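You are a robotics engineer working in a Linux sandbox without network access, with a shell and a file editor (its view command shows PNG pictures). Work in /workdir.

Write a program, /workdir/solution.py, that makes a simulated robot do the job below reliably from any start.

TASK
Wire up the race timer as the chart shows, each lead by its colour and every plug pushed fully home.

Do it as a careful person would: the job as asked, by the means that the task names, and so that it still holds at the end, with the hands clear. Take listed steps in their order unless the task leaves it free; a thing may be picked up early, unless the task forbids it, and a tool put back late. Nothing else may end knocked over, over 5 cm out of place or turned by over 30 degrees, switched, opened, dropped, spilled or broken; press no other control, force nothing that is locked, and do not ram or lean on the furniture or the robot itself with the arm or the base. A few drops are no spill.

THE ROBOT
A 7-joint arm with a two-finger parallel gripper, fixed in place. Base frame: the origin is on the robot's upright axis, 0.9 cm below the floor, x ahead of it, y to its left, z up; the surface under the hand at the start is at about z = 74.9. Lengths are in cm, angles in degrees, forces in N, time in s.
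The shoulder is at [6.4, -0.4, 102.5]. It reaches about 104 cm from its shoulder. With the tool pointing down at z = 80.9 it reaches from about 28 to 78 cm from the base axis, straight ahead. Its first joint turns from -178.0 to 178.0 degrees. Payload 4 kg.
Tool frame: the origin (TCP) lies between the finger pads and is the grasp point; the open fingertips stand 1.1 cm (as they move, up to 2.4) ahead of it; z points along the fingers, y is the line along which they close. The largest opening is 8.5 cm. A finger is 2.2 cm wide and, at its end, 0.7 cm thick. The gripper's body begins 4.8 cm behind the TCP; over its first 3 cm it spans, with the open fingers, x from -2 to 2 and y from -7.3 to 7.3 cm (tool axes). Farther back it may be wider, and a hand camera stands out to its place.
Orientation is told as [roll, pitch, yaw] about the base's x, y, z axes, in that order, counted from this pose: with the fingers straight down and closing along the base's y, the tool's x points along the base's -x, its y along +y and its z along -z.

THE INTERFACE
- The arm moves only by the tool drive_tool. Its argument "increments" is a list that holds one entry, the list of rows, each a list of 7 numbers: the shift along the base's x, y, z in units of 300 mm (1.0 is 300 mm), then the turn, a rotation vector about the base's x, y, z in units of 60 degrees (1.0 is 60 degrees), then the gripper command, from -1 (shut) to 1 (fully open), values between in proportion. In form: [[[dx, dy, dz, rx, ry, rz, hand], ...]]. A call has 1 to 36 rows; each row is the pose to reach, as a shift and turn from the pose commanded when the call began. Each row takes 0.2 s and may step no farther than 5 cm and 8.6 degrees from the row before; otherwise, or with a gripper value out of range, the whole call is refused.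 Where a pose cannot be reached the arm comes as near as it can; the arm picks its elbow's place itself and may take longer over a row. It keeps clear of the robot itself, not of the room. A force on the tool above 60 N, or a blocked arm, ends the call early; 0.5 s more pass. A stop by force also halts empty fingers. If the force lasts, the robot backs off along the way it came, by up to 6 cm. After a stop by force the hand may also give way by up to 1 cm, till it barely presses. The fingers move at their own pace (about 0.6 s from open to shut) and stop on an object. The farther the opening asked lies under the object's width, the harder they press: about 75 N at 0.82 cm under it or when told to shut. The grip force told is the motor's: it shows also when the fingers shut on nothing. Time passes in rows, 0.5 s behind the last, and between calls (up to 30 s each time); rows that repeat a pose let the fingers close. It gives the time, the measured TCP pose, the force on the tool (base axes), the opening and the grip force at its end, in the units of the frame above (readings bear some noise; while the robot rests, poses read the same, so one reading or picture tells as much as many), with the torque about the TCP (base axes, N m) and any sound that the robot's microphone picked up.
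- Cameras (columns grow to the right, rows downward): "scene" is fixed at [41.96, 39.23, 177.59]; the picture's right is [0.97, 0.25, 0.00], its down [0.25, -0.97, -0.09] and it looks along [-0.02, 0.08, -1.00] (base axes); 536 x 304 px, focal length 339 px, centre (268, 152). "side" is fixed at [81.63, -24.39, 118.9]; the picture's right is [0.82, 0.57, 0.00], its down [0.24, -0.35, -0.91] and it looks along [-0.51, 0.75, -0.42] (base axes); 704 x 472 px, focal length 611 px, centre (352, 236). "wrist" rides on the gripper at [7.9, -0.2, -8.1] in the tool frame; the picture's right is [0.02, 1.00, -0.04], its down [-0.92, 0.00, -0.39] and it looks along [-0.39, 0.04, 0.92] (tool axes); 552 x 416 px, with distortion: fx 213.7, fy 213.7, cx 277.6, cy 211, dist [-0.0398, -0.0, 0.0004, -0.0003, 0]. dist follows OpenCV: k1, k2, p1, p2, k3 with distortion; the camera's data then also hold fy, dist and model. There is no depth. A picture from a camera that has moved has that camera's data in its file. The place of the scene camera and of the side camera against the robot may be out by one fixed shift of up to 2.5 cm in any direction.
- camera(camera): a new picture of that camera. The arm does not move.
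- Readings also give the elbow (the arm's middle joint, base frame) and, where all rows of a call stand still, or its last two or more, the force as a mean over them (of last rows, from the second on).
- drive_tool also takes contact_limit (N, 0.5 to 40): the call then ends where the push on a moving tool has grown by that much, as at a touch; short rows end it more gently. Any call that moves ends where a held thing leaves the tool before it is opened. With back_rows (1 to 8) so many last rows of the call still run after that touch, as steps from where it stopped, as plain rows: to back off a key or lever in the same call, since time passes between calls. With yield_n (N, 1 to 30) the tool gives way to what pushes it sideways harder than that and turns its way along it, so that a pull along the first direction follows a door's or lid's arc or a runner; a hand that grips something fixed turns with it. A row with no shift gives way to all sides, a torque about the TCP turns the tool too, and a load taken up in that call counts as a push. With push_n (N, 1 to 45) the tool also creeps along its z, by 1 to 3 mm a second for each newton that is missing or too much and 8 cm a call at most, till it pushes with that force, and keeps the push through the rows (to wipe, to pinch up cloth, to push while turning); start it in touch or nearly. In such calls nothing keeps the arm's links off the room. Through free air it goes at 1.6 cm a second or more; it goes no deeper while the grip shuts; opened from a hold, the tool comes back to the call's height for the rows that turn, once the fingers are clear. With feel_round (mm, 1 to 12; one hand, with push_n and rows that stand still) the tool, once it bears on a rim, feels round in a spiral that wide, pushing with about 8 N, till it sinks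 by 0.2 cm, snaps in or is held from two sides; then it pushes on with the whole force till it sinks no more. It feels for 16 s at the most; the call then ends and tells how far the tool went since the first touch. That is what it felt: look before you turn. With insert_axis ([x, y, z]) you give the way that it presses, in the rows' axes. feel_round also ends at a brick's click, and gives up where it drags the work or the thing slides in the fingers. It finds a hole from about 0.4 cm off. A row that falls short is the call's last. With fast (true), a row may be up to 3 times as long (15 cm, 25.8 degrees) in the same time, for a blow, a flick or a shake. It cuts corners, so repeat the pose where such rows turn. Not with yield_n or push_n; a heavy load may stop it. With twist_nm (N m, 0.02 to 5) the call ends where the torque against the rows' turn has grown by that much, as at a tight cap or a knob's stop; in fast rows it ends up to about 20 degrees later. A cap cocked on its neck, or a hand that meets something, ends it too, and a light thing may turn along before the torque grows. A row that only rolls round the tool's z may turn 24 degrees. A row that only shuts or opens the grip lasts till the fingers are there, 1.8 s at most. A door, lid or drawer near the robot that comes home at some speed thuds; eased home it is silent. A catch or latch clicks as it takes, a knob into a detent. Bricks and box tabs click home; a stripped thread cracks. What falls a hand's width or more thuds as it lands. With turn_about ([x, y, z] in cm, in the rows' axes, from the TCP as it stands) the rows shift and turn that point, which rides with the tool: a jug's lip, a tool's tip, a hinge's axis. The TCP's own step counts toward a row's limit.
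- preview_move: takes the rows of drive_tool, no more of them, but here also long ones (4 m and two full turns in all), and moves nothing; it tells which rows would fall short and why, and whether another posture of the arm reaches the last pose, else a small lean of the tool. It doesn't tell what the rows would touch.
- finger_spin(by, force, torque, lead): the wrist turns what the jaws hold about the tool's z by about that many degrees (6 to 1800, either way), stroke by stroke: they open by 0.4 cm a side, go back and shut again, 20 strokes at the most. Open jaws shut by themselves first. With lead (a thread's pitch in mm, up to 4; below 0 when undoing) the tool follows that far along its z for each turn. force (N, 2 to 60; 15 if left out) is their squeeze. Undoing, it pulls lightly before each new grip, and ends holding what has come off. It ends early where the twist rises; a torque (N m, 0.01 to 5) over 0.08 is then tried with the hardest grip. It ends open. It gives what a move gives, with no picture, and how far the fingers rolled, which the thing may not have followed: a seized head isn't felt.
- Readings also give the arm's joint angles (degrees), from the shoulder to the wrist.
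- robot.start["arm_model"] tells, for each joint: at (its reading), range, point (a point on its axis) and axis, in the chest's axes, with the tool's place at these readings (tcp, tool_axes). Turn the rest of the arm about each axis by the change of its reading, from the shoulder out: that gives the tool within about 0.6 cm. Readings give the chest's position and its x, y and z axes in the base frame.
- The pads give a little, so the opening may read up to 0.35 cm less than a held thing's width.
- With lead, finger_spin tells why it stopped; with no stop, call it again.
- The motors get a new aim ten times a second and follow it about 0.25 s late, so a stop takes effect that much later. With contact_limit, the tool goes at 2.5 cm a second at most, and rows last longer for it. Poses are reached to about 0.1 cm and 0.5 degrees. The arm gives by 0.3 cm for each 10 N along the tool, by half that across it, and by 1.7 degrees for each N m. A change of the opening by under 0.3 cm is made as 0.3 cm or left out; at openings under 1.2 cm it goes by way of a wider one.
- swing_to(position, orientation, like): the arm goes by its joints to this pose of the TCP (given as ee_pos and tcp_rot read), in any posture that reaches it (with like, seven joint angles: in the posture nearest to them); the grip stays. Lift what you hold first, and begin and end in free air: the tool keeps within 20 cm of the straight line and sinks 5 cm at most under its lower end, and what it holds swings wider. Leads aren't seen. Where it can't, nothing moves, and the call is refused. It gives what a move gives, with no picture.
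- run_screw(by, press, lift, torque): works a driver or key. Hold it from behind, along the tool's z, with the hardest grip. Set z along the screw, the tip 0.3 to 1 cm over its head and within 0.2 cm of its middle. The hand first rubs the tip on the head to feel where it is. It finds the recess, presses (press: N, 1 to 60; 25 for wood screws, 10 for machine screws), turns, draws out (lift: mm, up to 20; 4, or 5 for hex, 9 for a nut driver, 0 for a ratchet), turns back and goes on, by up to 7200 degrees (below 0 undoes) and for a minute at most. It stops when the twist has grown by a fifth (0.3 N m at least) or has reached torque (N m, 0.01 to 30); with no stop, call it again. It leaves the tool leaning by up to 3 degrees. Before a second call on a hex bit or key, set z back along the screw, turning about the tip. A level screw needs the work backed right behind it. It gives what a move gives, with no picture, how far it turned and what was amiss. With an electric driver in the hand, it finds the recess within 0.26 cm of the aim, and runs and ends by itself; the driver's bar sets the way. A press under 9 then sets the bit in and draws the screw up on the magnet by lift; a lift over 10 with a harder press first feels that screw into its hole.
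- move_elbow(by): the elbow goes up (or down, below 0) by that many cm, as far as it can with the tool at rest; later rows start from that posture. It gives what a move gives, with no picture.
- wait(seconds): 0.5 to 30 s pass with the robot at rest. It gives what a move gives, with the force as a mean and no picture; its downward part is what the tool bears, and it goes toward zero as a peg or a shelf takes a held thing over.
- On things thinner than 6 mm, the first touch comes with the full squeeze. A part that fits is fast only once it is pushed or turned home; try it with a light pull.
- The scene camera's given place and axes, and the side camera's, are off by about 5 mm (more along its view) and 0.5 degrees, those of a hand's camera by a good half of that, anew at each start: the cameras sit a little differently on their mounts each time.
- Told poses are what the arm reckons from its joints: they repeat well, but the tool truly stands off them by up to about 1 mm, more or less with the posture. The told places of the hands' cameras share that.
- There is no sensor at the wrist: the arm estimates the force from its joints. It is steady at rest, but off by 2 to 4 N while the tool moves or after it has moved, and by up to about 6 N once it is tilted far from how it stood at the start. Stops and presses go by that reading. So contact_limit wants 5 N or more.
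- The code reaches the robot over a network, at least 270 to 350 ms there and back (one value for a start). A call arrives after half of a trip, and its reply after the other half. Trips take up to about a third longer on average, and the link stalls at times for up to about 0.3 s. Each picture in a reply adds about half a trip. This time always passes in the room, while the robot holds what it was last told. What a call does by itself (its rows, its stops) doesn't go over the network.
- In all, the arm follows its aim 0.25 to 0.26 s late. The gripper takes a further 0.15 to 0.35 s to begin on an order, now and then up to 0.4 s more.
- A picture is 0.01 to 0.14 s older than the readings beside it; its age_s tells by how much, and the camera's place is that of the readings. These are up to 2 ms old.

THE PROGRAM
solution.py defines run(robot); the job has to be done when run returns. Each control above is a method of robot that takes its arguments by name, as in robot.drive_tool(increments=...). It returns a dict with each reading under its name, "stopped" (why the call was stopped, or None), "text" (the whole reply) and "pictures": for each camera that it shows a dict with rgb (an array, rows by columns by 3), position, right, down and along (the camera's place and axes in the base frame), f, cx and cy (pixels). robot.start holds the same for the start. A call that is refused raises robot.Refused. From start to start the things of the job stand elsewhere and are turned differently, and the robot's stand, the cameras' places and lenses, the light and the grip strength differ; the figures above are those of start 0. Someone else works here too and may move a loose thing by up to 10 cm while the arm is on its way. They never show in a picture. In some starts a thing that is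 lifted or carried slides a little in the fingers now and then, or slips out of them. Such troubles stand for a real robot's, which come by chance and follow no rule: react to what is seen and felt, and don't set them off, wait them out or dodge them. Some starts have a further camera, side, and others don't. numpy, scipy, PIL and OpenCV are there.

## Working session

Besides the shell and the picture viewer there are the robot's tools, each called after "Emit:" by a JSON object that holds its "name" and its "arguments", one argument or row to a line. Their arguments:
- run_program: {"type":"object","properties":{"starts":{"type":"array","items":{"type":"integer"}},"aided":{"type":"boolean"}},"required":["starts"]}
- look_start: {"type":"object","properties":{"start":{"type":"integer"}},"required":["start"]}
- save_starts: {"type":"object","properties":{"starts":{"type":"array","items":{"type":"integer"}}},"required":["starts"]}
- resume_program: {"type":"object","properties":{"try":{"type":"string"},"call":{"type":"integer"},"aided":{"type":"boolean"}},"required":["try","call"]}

Start 0 reads:
time_s: 0.0
ee_pos: [34.38, 30.47, 104.17]
tcp_rot: [0.0, 0.1, 0.0]
wrist_force: [0.0, 0.0, 0.0]
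ft_torque: [0.0, 0.0, 0.0]
grip_width: 8.51
gripper_force: 0.1
joint angles: [45.7, 15.5, -1.4, 89.0, 0.3, 75.5, 132.9]
elbow: [14.2, 7.7, 142.99]
chest position: [0.0, -0.01, 102.49]
chest axes: [[1.0, 0.0002, 0.0], [-0.0002, 1.0, 0.0], [0.0, 0.0, 1.0]]
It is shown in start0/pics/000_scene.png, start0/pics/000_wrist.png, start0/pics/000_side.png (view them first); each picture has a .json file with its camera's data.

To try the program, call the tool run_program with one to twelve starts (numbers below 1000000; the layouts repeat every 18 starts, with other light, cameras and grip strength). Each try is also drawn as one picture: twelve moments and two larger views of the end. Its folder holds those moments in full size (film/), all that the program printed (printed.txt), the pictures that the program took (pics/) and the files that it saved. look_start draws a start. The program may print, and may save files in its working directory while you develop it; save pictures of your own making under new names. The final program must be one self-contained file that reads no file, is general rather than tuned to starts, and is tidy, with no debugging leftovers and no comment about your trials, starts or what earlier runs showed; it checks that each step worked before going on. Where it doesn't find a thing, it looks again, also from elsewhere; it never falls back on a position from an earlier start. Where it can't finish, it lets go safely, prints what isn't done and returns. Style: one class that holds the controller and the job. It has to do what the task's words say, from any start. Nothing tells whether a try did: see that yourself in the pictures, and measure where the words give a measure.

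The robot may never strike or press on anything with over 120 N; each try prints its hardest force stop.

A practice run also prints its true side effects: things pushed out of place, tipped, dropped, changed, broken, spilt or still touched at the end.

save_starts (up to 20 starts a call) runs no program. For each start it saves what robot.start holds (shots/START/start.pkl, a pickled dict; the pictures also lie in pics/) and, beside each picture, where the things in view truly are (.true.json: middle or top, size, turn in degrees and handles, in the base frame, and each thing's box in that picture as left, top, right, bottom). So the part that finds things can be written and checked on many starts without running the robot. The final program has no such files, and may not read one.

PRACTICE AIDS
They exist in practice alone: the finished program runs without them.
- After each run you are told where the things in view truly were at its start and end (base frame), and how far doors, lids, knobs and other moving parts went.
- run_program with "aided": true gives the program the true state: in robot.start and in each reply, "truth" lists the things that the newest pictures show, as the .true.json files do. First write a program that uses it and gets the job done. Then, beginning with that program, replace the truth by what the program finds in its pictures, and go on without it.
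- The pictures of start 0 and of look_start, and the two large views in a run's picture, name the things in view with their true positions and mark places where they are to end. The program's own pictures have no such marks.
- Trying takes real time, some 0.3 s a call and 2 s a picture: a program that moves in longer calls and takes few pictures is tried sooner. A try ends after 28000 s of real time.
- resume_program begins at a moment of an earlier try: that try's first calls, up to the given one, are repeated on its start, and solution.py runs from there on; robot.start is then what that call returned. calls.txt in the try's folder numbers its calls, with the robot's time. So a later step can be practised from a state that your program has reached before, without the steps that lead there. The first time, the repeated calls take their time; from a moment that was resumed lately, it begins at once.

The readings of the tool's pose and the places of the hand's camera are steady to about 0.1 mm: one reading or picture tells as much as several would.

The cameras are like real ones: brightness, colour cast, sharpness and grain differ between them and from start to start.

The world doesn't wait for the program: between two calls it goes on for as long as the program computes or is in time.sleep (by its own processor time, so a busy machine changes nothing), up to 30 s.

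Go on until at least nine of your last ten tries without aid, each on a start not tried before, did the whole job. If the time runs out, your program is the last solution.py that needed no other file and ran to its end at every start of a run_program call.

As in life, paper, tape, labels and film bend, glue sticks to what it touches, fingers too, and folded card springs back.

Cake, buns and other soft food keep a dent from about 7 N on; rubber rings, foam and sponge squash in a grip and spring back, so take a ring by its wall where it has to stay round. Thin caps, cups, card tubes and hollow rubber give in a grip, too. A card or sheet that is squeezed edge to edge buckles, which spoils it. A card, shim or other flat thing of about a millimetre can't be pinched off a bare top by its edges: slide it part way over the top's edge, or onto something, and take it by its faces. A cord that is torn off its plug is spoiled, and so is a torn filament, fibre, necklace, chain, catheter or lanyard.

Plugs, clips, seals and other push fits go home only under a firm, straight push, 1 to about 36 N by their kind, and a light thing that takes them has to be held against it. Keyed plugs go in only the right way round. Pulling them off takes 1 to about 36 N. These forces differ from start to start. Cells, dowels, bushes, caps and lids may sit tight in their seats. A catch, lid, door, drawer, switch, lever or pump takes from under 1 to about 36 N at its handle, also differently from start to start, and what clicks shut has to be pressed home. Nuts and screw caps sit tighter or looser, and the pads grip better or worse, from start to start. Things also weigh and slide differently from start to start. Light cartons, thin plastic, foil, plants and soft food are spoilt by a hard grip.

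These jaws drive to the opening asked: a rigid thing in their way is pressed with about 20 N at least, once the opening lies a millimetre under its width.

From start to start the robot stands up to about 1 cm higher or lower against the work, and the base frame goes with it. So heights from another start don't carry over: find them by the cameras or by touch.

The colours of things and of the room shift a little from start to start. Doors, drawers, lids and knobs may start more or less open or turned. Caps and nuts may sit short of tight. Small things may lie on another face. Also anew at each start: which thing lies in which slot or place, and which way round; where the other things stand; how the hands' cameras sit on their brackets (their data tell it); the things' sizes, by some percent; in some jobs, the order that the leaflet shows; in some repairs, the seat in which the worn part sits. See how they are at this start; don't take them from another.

```bash
cd /workdir; ls -laR . | head -50; cat start0/pics/*.json; nproc; python3 -V; python3 -c "import cv2, scipy, numpy; print(cv2.__version__, scipy.__version__, numpy.__version__)"
```

```text
.:
total 16
drwxr-xr-x  4 agent agent 4096 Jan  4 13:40 .
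drwxr-xr-x 22 root  root  4096 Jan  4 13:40 ..
drwxr-xr-x  2 agent agent 4096 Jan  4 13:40 pics
drwxr-xr-x  3 agent agent 4096 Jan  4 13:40 start0

./pics:
total 8
drwxr-xr-x 2 agent agent 4096 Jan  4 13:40 .
drwxr-xr-x 4 agent agent 4096 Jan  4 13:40 ..

./start0:
total 12
drwxr-xr-x 3 agent agent 4096 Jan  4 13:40 .
drwxr-xr-x 4 agent agent 4096 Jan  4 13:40 ..
drwxr-xr-x 2 agent agent 4096 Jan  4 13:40 pics

./start0/pics:
total 1164
drwxr-xr-x 2 agent agent   4096 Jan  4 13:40 .
drwxr-xr-x 3 agent agent   4096 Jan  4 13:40 ..
-rw-r--r-- 1 agent agent    194 Jan  1  1970 000_scene.json
-rw-r--r-- 1 agent agent 263888 Jan  1  1970 000_scene.png
-rw-r--r-- 1 agent agent    193 Jan  1  1970 000_side.json
-rw-r--r-- 1 agent agent 534136 Jan  1  1970 000_side.png
-rw-r--r-- 1 agent agent    271 Jan  1  1970 000_wrist.json
-rw-r--r-- 1 agent agent 367440 Jan  1  1970 000_wrist.png
{"position": [41.96, 39.23, 177.59], "right": [0.9688, 0.248, 0.0], "down": [0.2471, -0.9651, -0.0869], "along": [-0.0216, 0.0842, -0.9962], "f": 339.4, "cx": 268.0, "cy": 152.0, "age_s": 0.111}{"position": [81.63, -24.39, 118.9], "right": [0.8246, 0.5658, 0.0], "down": [0.2381, -0.3469, -0.9072], "along": [-0.5133, 0.748, -0.4208], "f": 610.7, "cx": 352.0, "cy": 236.0, "age_s": 0.11}{"position": [26.54, 30.27, 112.19], "right": [-0.0167, 0.9991, 0.0393], "down": [0.9201, -0.0, 0.3917], "along": [0.3913, 0.0427, -0.9192], "f": 213.7, "cx": 277.6, "cy": 211.0, "fy": 213.7, "dist": [-0.0398, -0.0, 0.0004, -0.0003, 0], "model": "radial", "age_s": 0.111}2
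Python 3.13.15
4.12.0 1.16.1 2.3.5
```

View /workdir/start0/pics/000_scene.png

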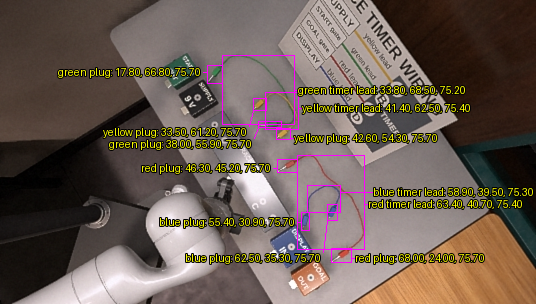

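View /workdir/start0/pics/000_wrist.png

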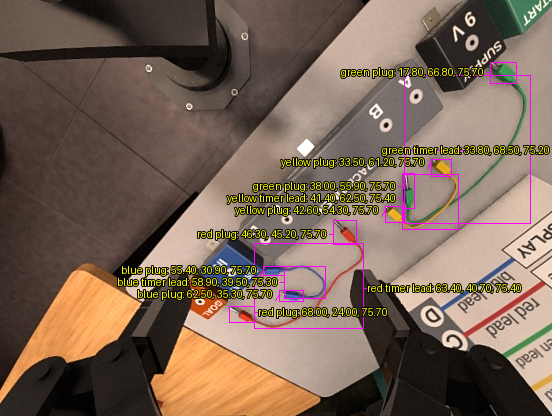

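View /workdir/start0/pics/000_side.png

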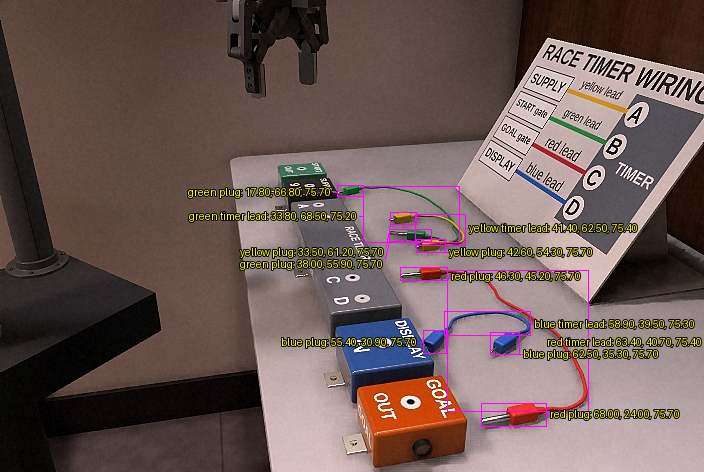

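Emit:
{"name": "save_starts", "arguments": {
  "starts": [0,1,2,3,4,5,6,7,8,9,10,11,12,13,14,15,16,17,18,19]
}}

```text
shots/0: start.pkl, pics/000_scene.true.json, pics/000_wrist.true.json, pics/000_side.true.json
shots/1: start.pkl, pics/000_scene.true.json, pics/000_wrist.true.json, pics/000_side.true.json
shots/2: start.pkl, pics/000_scene.true.json, pics/000_wrist.true.json, pics/000_side.true.json
shots/3: start.pkl, pics/000_scene.true.json, pics/000_wrist.true.json, pics/000_side.true.json
shots/4: start.pkl, pics/000_scene.true.json, pics/000_wrist.true.json, pics/000_side.true.json
shots/5: start.pkl, pics/000_scene.true.json, pics/000_wrist.true.json, pics/000_side.true.json
shots/6: start.pkl, pics/000_scene.true.json, pics/000_wrist.true.json, pics/000_side.true.json
shots/7: start.pkl, pics/000_scene.true.json, pics/000_wrist.true.json, pics/000_side.true.json
shots/8: start.pkl, pics/000_scene.true.json, pics/000_wrist.true.json, pics/000_side.true.json
shots/9: start.pkl, pics/000_scene.true.json, pics/000_wrist.true.json, pics/000_side.true.json
shots/10: start.pkl, pics/000_scene.true.json, pics/000_wrist.true.json, pics/000_side.true.json
shots/11: start.pkl, pics/000_scene.true.json, pics/000_wrist.true.json, pics/000_side.true.json
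shots/12: start.pkl, pics/000_scene.true.json, pics/000_wrist.true.json, pics/000_side.true.json
shots/13: start.pkl, pics/000_scene.true.json, pics/000_wrist.true.json, pics/000_side.true.json
shots/14: start.pkl, pics/000_scene.true.json, pics/000_wrist.true.json, pics/000_side.true.json
shots/15: start.pkl, pics/000_scene.true.json, pics/000_wrist.true.json, pics/000_side.true.json
shots/16: start.pkl, pics/000_scene.true.json, pics/000_wrist.true.json, pics/000_side.true.json
shots/17: start.pkl, pics/000_scene.true.json, pics/000_wrist.true.json, pics/000_side.true.json
shots/18: start.pkl, pics/000_scene.true.json, pics/000_wrist.true.json, pics/000_side.true.json
shots/19: start.pkl, pics/000_scene.true.json, pics/000_wrist.true.json, pics/000_side.true.json
```

```bash
cd /workdir; ls shots/0/pics; cat shots/0/pics/000_scene.true.json; echo; python3 -c "
import pickle
d=pickle.load(open('shots/0/start.pkl','rb'))
for k,v in d.items():
    if k=='pictures':
        for c,p in v.items(): print(c,{a:(b if a!='rgb' else b.shape) for a,b in p.items()})
    else: print(k,v)
for i in range(20):
    d=pickle.load(open(f'shots/{i}/start.pkl','rb'))
    print(i,d['ee_pos'],d['tcp_rot'],[(c,p['position'],p['rgb'].shape,p['f']) for c,p in d['pictures'].items()])
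"
```

```text
000_scene.json
000_scene.png
000_scene.true.json
000_side.json
000_side.png
000_side.true.json
000_wrist.json
000_wrist.png
000_wrist.true.json
{"time_s": 0.0, "things": [{"name": "yellow timer lead", "centre": [41.4, 62.5, 75.4], "corners": [[45.8, 59.3, 75.3], [37.2, 66.0, 75.3], [34.7, 63.2, 75.7], [44.0, 56.1, 75.7]], "top_z": 75.7, "box": [265, 92, 298, 129]}, {"name": "yellow plug", "centre": [33.5, 61.2, 75.7], "size": [1.5, 1.5, 4.9], "yaw": -32.0, "tilt": 90, "foot_top_z": [74.9, 76.4], "box": [253, 98, 266, 110]}, {"name": "yellow plug", "centre": [42.6, 54.3, 75.7], "size": [1.5, 1.5, 4.9], "yaw": -38.0, "tilt": 90, "foot_top_z": [74.9, 76.4], "box": [276, 128, 290, 139]}, {"name": "green timer lead", "centre": [33.8, 68.5, 75.2], "corners": [[44.5, 60.4, 75.2], [23.2, 74.6, 75.2], [19.1, 69.8, 75.7], [41.1, 57.1, 75.7]], "top_z": 75.7, "box": [222, 55, 294, 124]}, {"name": "green plug", "centre": [17.8, 66.8, 75.7], "size": [1.5, 1.5, 6.9], "yaw": -24.0, "tilt": 90, "foot_top_z": [74.9, 76.4], "box": [207, 65, 222, 83]}, {"name": "green plug", "centre": [38.0, 55.9, 75.7], "size": [1.5, 1.5, 6.9], "yaw": -70.0, "tilt": 90, "foot_top_z": [74.9, 76.4], "box": [258, 121, 281, 127]}, {"name": "red timer lead", "centre": [63.4, 40.7, 75.4], "corners": [[73.0, 31.2, 75.3], [52.5, 50.1, 75.2], [48.7, 47.5, 75.7], [70.1, 26.5, 75.7]], "top_z": 75.7, "box": [297, 155, 364, 249]}, {"name": "red plug", "centre": [68.0, 24.0, 75.7], "size": [1.5, 1.5, 6.9], "yaw": -41.0, "tilt": 90, "foot_top_z": [74.9, 76.4], "box": [331, 248, 351, 262]}, {"name": "red plug", "centre": [46.3, 45.2, 75.7], "size": [1.5, 1.5, 6.9], "yaw": -46.0, "tilt": 90, "foot_top_z": [74.9, 76.4], "box": [277, 159, 297, 172]}, {"name": "blue timer lead", "centre": [58.9, 39.5, 75.3], "corners":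 [[61.8, 42.6, 75.1], [55.0, 37.6, 75.2], [55.5, 33.3, 75.7], [63.1, 37.7, 75.7]], "top_z": 75.7, "box": [307, 185, 340, 212]}, {"name": "blue plug", "centre": [62.5, 35.3, 75.7], "size": [1.5, 1.5, 5.4], "yaw": -13.0, "tilt": 90, "foot_top_z": [74.9, 76.4], "box": [327, 204, 337, 220]}, {"name": "blue plug", "centre": [55.4, 30.9, 75.7], "size": [1.5, 1.5, 5.4], "yaw": -1.0, "tilt": 90, "foot_top_z": [74.9, 76.4], "box": [301, 212, 309, 230]}]}
stopped None
text time_s: 0.0
ee_pos: [34.38, 30.47, 104.17]
tcp_rot: [0.0, 0.1, 0.0]
wrist_force: [0.0, 0.0, 0.0]
ft_torque: [0.0, 0.0, 0.0]
grip_width: 8.51
gripper_force: 0.1
joint angles: [45.7, 15.5, -1.4, 89.0, 0.3, 75.5, 132.9]
elbow: [14.2, 7.7, 142.99]
chest position: [0.0, -0.01, 102.49]
chest axes: [[1.0, 0.0002, 0.0], [-0.0002, 1.0, 0.0], [0.0, 0.0, 1.0]]
time_s 0.0
ee_pos [34.38, 30.47, 104.17]
tcp_rot [0.0, 0.1, 0.0]
wrist_force [0.0, 0.0, 0.0]
ft_torque [0.0, 0.0, 0.0]
grip_width 8.51
gripper_force 0.1
joint angles [45.7, 15.5, -1.4, 89.0, 0.3, 75.5, 132.9]
elbow [14.2, 7.7, 142.99]
chest position [0.0, -0.01, 102.49]
chest axes [[1.0, 0.0002, 0.0], [-0.0002, 1.0, 0.0], [0.0, 0.0, 1.0]]
scene {'position': array([ 41.96,  39.23, 177.59]), 'right': array([0.9688, 0.248 , 0.    ]), 'down': array([ 0.2471, -0.9651, -0.0869]), 'along': array([-0.0216,  0.0842, -0.9962]), 'f': 339.4, 'cx': 268.0, 'cy': 152.0, 'age_s': 0.111, 'rgb': (304, 536, 3)}
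wrist {'position': array([ 26.54,  30.27, 112.19]), 'right': array([-0.0167,  0.9991,  0.0393]), 'down': array([ 0.9201, -0.    ,  0.3917]), 'along': array([ 0.3913,  0.0427, -0.9192]), 'f': 213.7, 'cx': 277.6, 'cy': 211.0, 'fy': 213.7, 'dist': array([-0.0398, -0.    ,  0.0004, -0.0003,  0.    ]), 'model': 'radial', 'age_s': 0.111, 'rgb': (416, 552, 3)}
side {'position': array([ 81.63, -24.39, 118.9 ]), 'right': array([0.8246, 0.5658, 0.    ]), 'down': array([ 0.2381, -0.3469, -0.9072]), 'along': array([-0.5133,  0.748 , -0.4208]), 'f': 610.7, 'cx': 352.0, 'cy': 236.0, 'age_s': 0.11, 'rgb': (472, 704, 3)}
arm_model {'at': [45.7, 15.53, -1.4, 89.04, 0.32, 75.48, 132.89], 'range': [[-175.0, 175.0], [-126.0, 126.0], [-175.0, 175.0], [2.0, 145.0], [-175.0, 175.0], [-117.0, 117.0], [-175.0, 175.0]], 'point': [[6.0, 0.0, -12.84], [6.38, -0.38, 0.0], [10.77, 3.21, 20.27], [14.24, 7.68, 40.54], [27.49, 22.9, 35.31], [34.45, 30.43, 32.64], [34.42, 30.45, 15.9]], 'axis': [[0.0, 0.0, 1.0], [-0.7157, 0.6984, 0.0], [-0.187, -0.1916, -0.9635], [-0.732, 0.6813, 0.0066], [-0.6582, -0.7096, 0.2515], [-0.733, 0.6803, 0.0012], [0.0014, -0.0002, 1.0]], 'slides': [False, False, False, False, False, False, False], 'tcp': [34.4, 30.45, 1.69], 'tool_axes': [[-1.0, -0.0005, 0.0014], [-0.0005, 1.0, 0.0002], [-0.0014, 0.0002, -1.0]]}
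0 [34.38, 30.47, 104.17] [0.0, 0.1, 0.0] [('scene', array([ 41.96,  39.23, 177.59]), (304, 536, 3), 339.4), ('wrist', array([ 26.54,  30.27, 112.19]), (416, 552, 3), 213.7), ('side', array([ 81.63, -24.39, 118.9 ]), (472, 704, 3), 610.7)]
1 [18.91, 44.91, 99.02] [0.0, 0.0, -0.2] [('scene', array([ 37.76,  10.25, 170.89]), (304, 536, 3), 339.6), ('wrist', array([ 11.15,  45.16, 107.09]), (416, 552, 3), 207.3), ('side', array([ 74.23, -27.91, 119.14]), (472, 704, 3), 575.7)]
2 [47.89, 22.16, 102.88] [0.0, 0.0, 0.0] [('scene', array([  5.32,  39.89, 178.01]), (304, 536, 3), 417.6), ('wrist', array([ 40.27,  21.93, 110.93]), (416, 552, 3), 244.5), ('side', array([ 66.83, -45.28, 114.85]), (472, 704, 3), 648.4)]
3 [45.89, 3.41, 102.4] [0.0, -0.1, -0.1] [('scene', array([ 14.04,  30.51, 176.76]), (304, 536, 3), 381.9), ('wrist', array([ 37.66,   3.84, 110.39]), (416, 552, 3), 204.4), ('side', array([ 97.59, -21.94, 113.02]), (472, 704, 3), 566.2)]
4 [21.21, 40.79, 105.49] [0.0, 0.0, 0.0] [('scene', array([ 58.26,  42.54, 172.7 ]), (304, 536, 3), 350.1), ('wrist', array([ 12.85,  41.17, 114.04]), (416, 552, 3), 203.8), ('side', array([ 67.28, -30.84, 111.89]), (472, 704, 3), 594.1)]
5 [44.83, 10.54, 110.07] [0.0, 0.1, 0.2] [('scene', array([ 48.68,  34.31, 173.88]), (304, 536, 3), 318.9), ('wrist', array([ 37.25,  10.32, 118.45]), (416, 552, 3), 231.7), ('side', array([ 76.93, -44.67, 111.57]), (472, 704, 3), 592.6)]
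6 [45.59, 5.75, 103.24] [0.0, 0.0, 0.0] [('scene', array([ 29.5 ,  26.48, 181.37]), (304, 536, 3), 399.8), ('wrist', array([ 37.25,   6.14, 111.61]), (416, 552, 3), 219.6), ('side', array([ 92.56, -22.97, 123.64]), (472, 704, 3), 604.1)]
7 [47.95, -11.34, 106.69] [-0.1, 0.1, 0.1] [('scene', array([ 25.57,  19.35, 173.86]), (304, 536, 3), 402.2), ('wrist', array([ 39.94, -10.95, 115.14]), (416, 552, 3), 253.9), ('side', array([ 92.46, -46.2 , 116.93]), (472, 704, 3), 571.5)]
8 [9.06, 45.04, 106.65] [0.0, 0.0, 0.0] [('scene', array([ 30.57,  47.7 , 178.92]), (304, 536, 3), 262.6), ('wrist', array([  0.89,  45.27, 114.68]), (416, 552, 3), 256.5), ('side', array([ 47.33, -38.22, 121.92]), (472, 704, 3), 648.4)]
9 [48.93, 13.43, 105.53] [0.0, 0.0, 0.0] [('scene', array([  7.75,  35.52, 173.09]), (304, 536, 3), 379.6), ('wrist', array([ 41.12,  13.81, 113.52]), (416, 552, 3), 232.8), ('side', array([ 76.58, -35.29, 123.62]), (472, 704, 3), 595.1)]
10 [41.05, -16.71, 107.96] [0.0, 0.0, -0.1] [('scene', array([ 34.23,  29.47, 171.5 ]), (304, 536, 3), 321.9), ('wrist', array([ 32.95, -16.58, 116.37]), (416, 552, 3), 252.2), ('side', array([ -0.16, -74.1 , 116.46]), (472, 704, 3), 638.0)]
11 [10.32, 36.15, 108.54] [0.0, 0.0, -0.1] [('scene', array([ 21.02,   7.73, 170.31]), (304, 536, 3), 414.7), ('wrist', array([  2.6 ,  35.68, 116.63]), (416, 552, 3), 201.1), ('side', array([ 26.05, -42.9 , 117.41]), (472, 704, 3), 648.4)]
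12 [46.51, 28.12, 101.43] [0.0, 0.0, 0.0] [('scene', array([ 61.41,  26.6 , 211.61]), (304, 536, 3), 417.6), ('wrist', array([ 38.16,  27.77, 109.76]), (416, 552, 3), 188.1), ('side', array([ 41.7 , -54.57, 115.9 ]), (472, 704, 3), 614.5)]
13 [40.25, 21.97, 106.53] [0.0, 0.0, -0.1] [('scene', array([ 44.03,  12.06, 213.5 ]), (304, 536, 3), 417.6), ('wrist', array([ 32.08,  21.43, 114.86]), (416, 552, 3), 217.6), ('side', array([ 22.26, -76.13, 119.24]), (472, 704, 3), 570.5)]
14 [53.98, -6.54, 99.74] [0.0, -0.1, 0.0] [('scene', array([ 36.85,  32.37, 171.88]), (304, 536, 3), 337.1), ('wrist', array([ 45.94,  -6.11, 108.03]), (416, 552, 3), 256.1), ('side', array([ 12.2 , -60.17, 114.86]), (472, 704, 3), 580.4)]
15 [23.71, 40.26, 107.95] [0.0, -0.1, 0.0] [('scene', array([ 29.79,   6.63, 176.33]), (304, 536, 3), 384.5), ('wrist', array([ 15.66,  40.  , 115.99]), (416, 552, 3), 246.9), ('side', array([ 25.62, -61.67, 106.81]), (472, 704, 3), 647.3)]
16 [39.73, 23.09, 109.58] [0.0, 0.0, 0.0] [('scene', array([ 59.83,  51.63, 210.34]), (304, 536, 3), 417.6), ('wrist', array([ 31.55,  22.69, 118.2 ]), (416, 552, 3), 219.2), ('side', array([ 42.5 , -45.07, 122.14]), (472, 704, 3), 648.4)]
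17 [23.41, 44.83, 103.1] [0.1, 0.0, 0.0] [('scene', array([ 10.74,  20.32, 175.24]), (304, 536, 3), 379.3), ('wrist', array([ 15.43,  44.47, 111.33]), (416, 552, 3), 186.0), ('side', array([ 51.75,  70.29, 208.46]), (472, 704, 3), 648.4)]
18 [6.43, 45.51, 102.62] [-0.1, 0.0, -0.1] [('scene', array([ 35.34,  24.62, 176.08]), (304, 536, 3), 358.5), ('wrist', array([ -1.1 ,  45.04, 110.59]), (416, 552, 3), 208.9), ('side', array([ 71.26, -27.64, 125.81]), (472, 704, 3), 575.3)]
19 [2.45, 45.92, 102.66] [0.0, 0.0, 0.0] [('scene', array([ 23.94,  40.4 , 175.57]), (304, 536, 3), 328.4), ('wrist', array([ -5.81,  46.44, 110.82]), (416, 552, 3), 201.1), ('side', array([ 75.38, -29.02, 113.87]), (472, 704, 3), 589.7)]
```

```bash
cd /workdir; mkdir -p v; cat > mont.py <<'E'
import pickle, numpy as np, cv2, sys
def mont(ims, cols, name, labels=None):
    h=max(i.shape[0] for i in ims); w=max(i.shape[1] for i in ims)
    rows=(len(ims)+cols-1)//cols
    M=np.zeros((rows*h,cols*w,3),np.uint8)
    for k,i in enumerate(ims):
        i=np.ascontiguousarray(i).copy()
        if i.ndim==2: i=np.dstack([i]*3)
        if labels is not None: cv2.putText(i,str(labels[k]),(3,16),0,0.55,(255,0,255),2)
        M[k//cols*h:k//cols*h+i.shape[0],k%cols*w:k%cols*w+i.shape[1]]=i
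    cv2.imwrite(name,M[...,::-1])
E
python3 -c "
from mont import *
D=[pickle.load(open(f'shots/{i}/start.pkl','rb')) for i in range(20)]
for a in range(0,18,6):
    mont([d['pictures']['side']['rgb'] for d in D[a:a+6]],3,f'v/side{a}.png',range(a,a+6))
mont([d['pictures']['scene']['rgb'] for d in D],4,f'v/scene.png',range(20))
mont([d['pictures']['wrist']['rgb'] for d in D[:12]],4,f'v/wrist.png',range(20))
"
```

```text
(no output)
```

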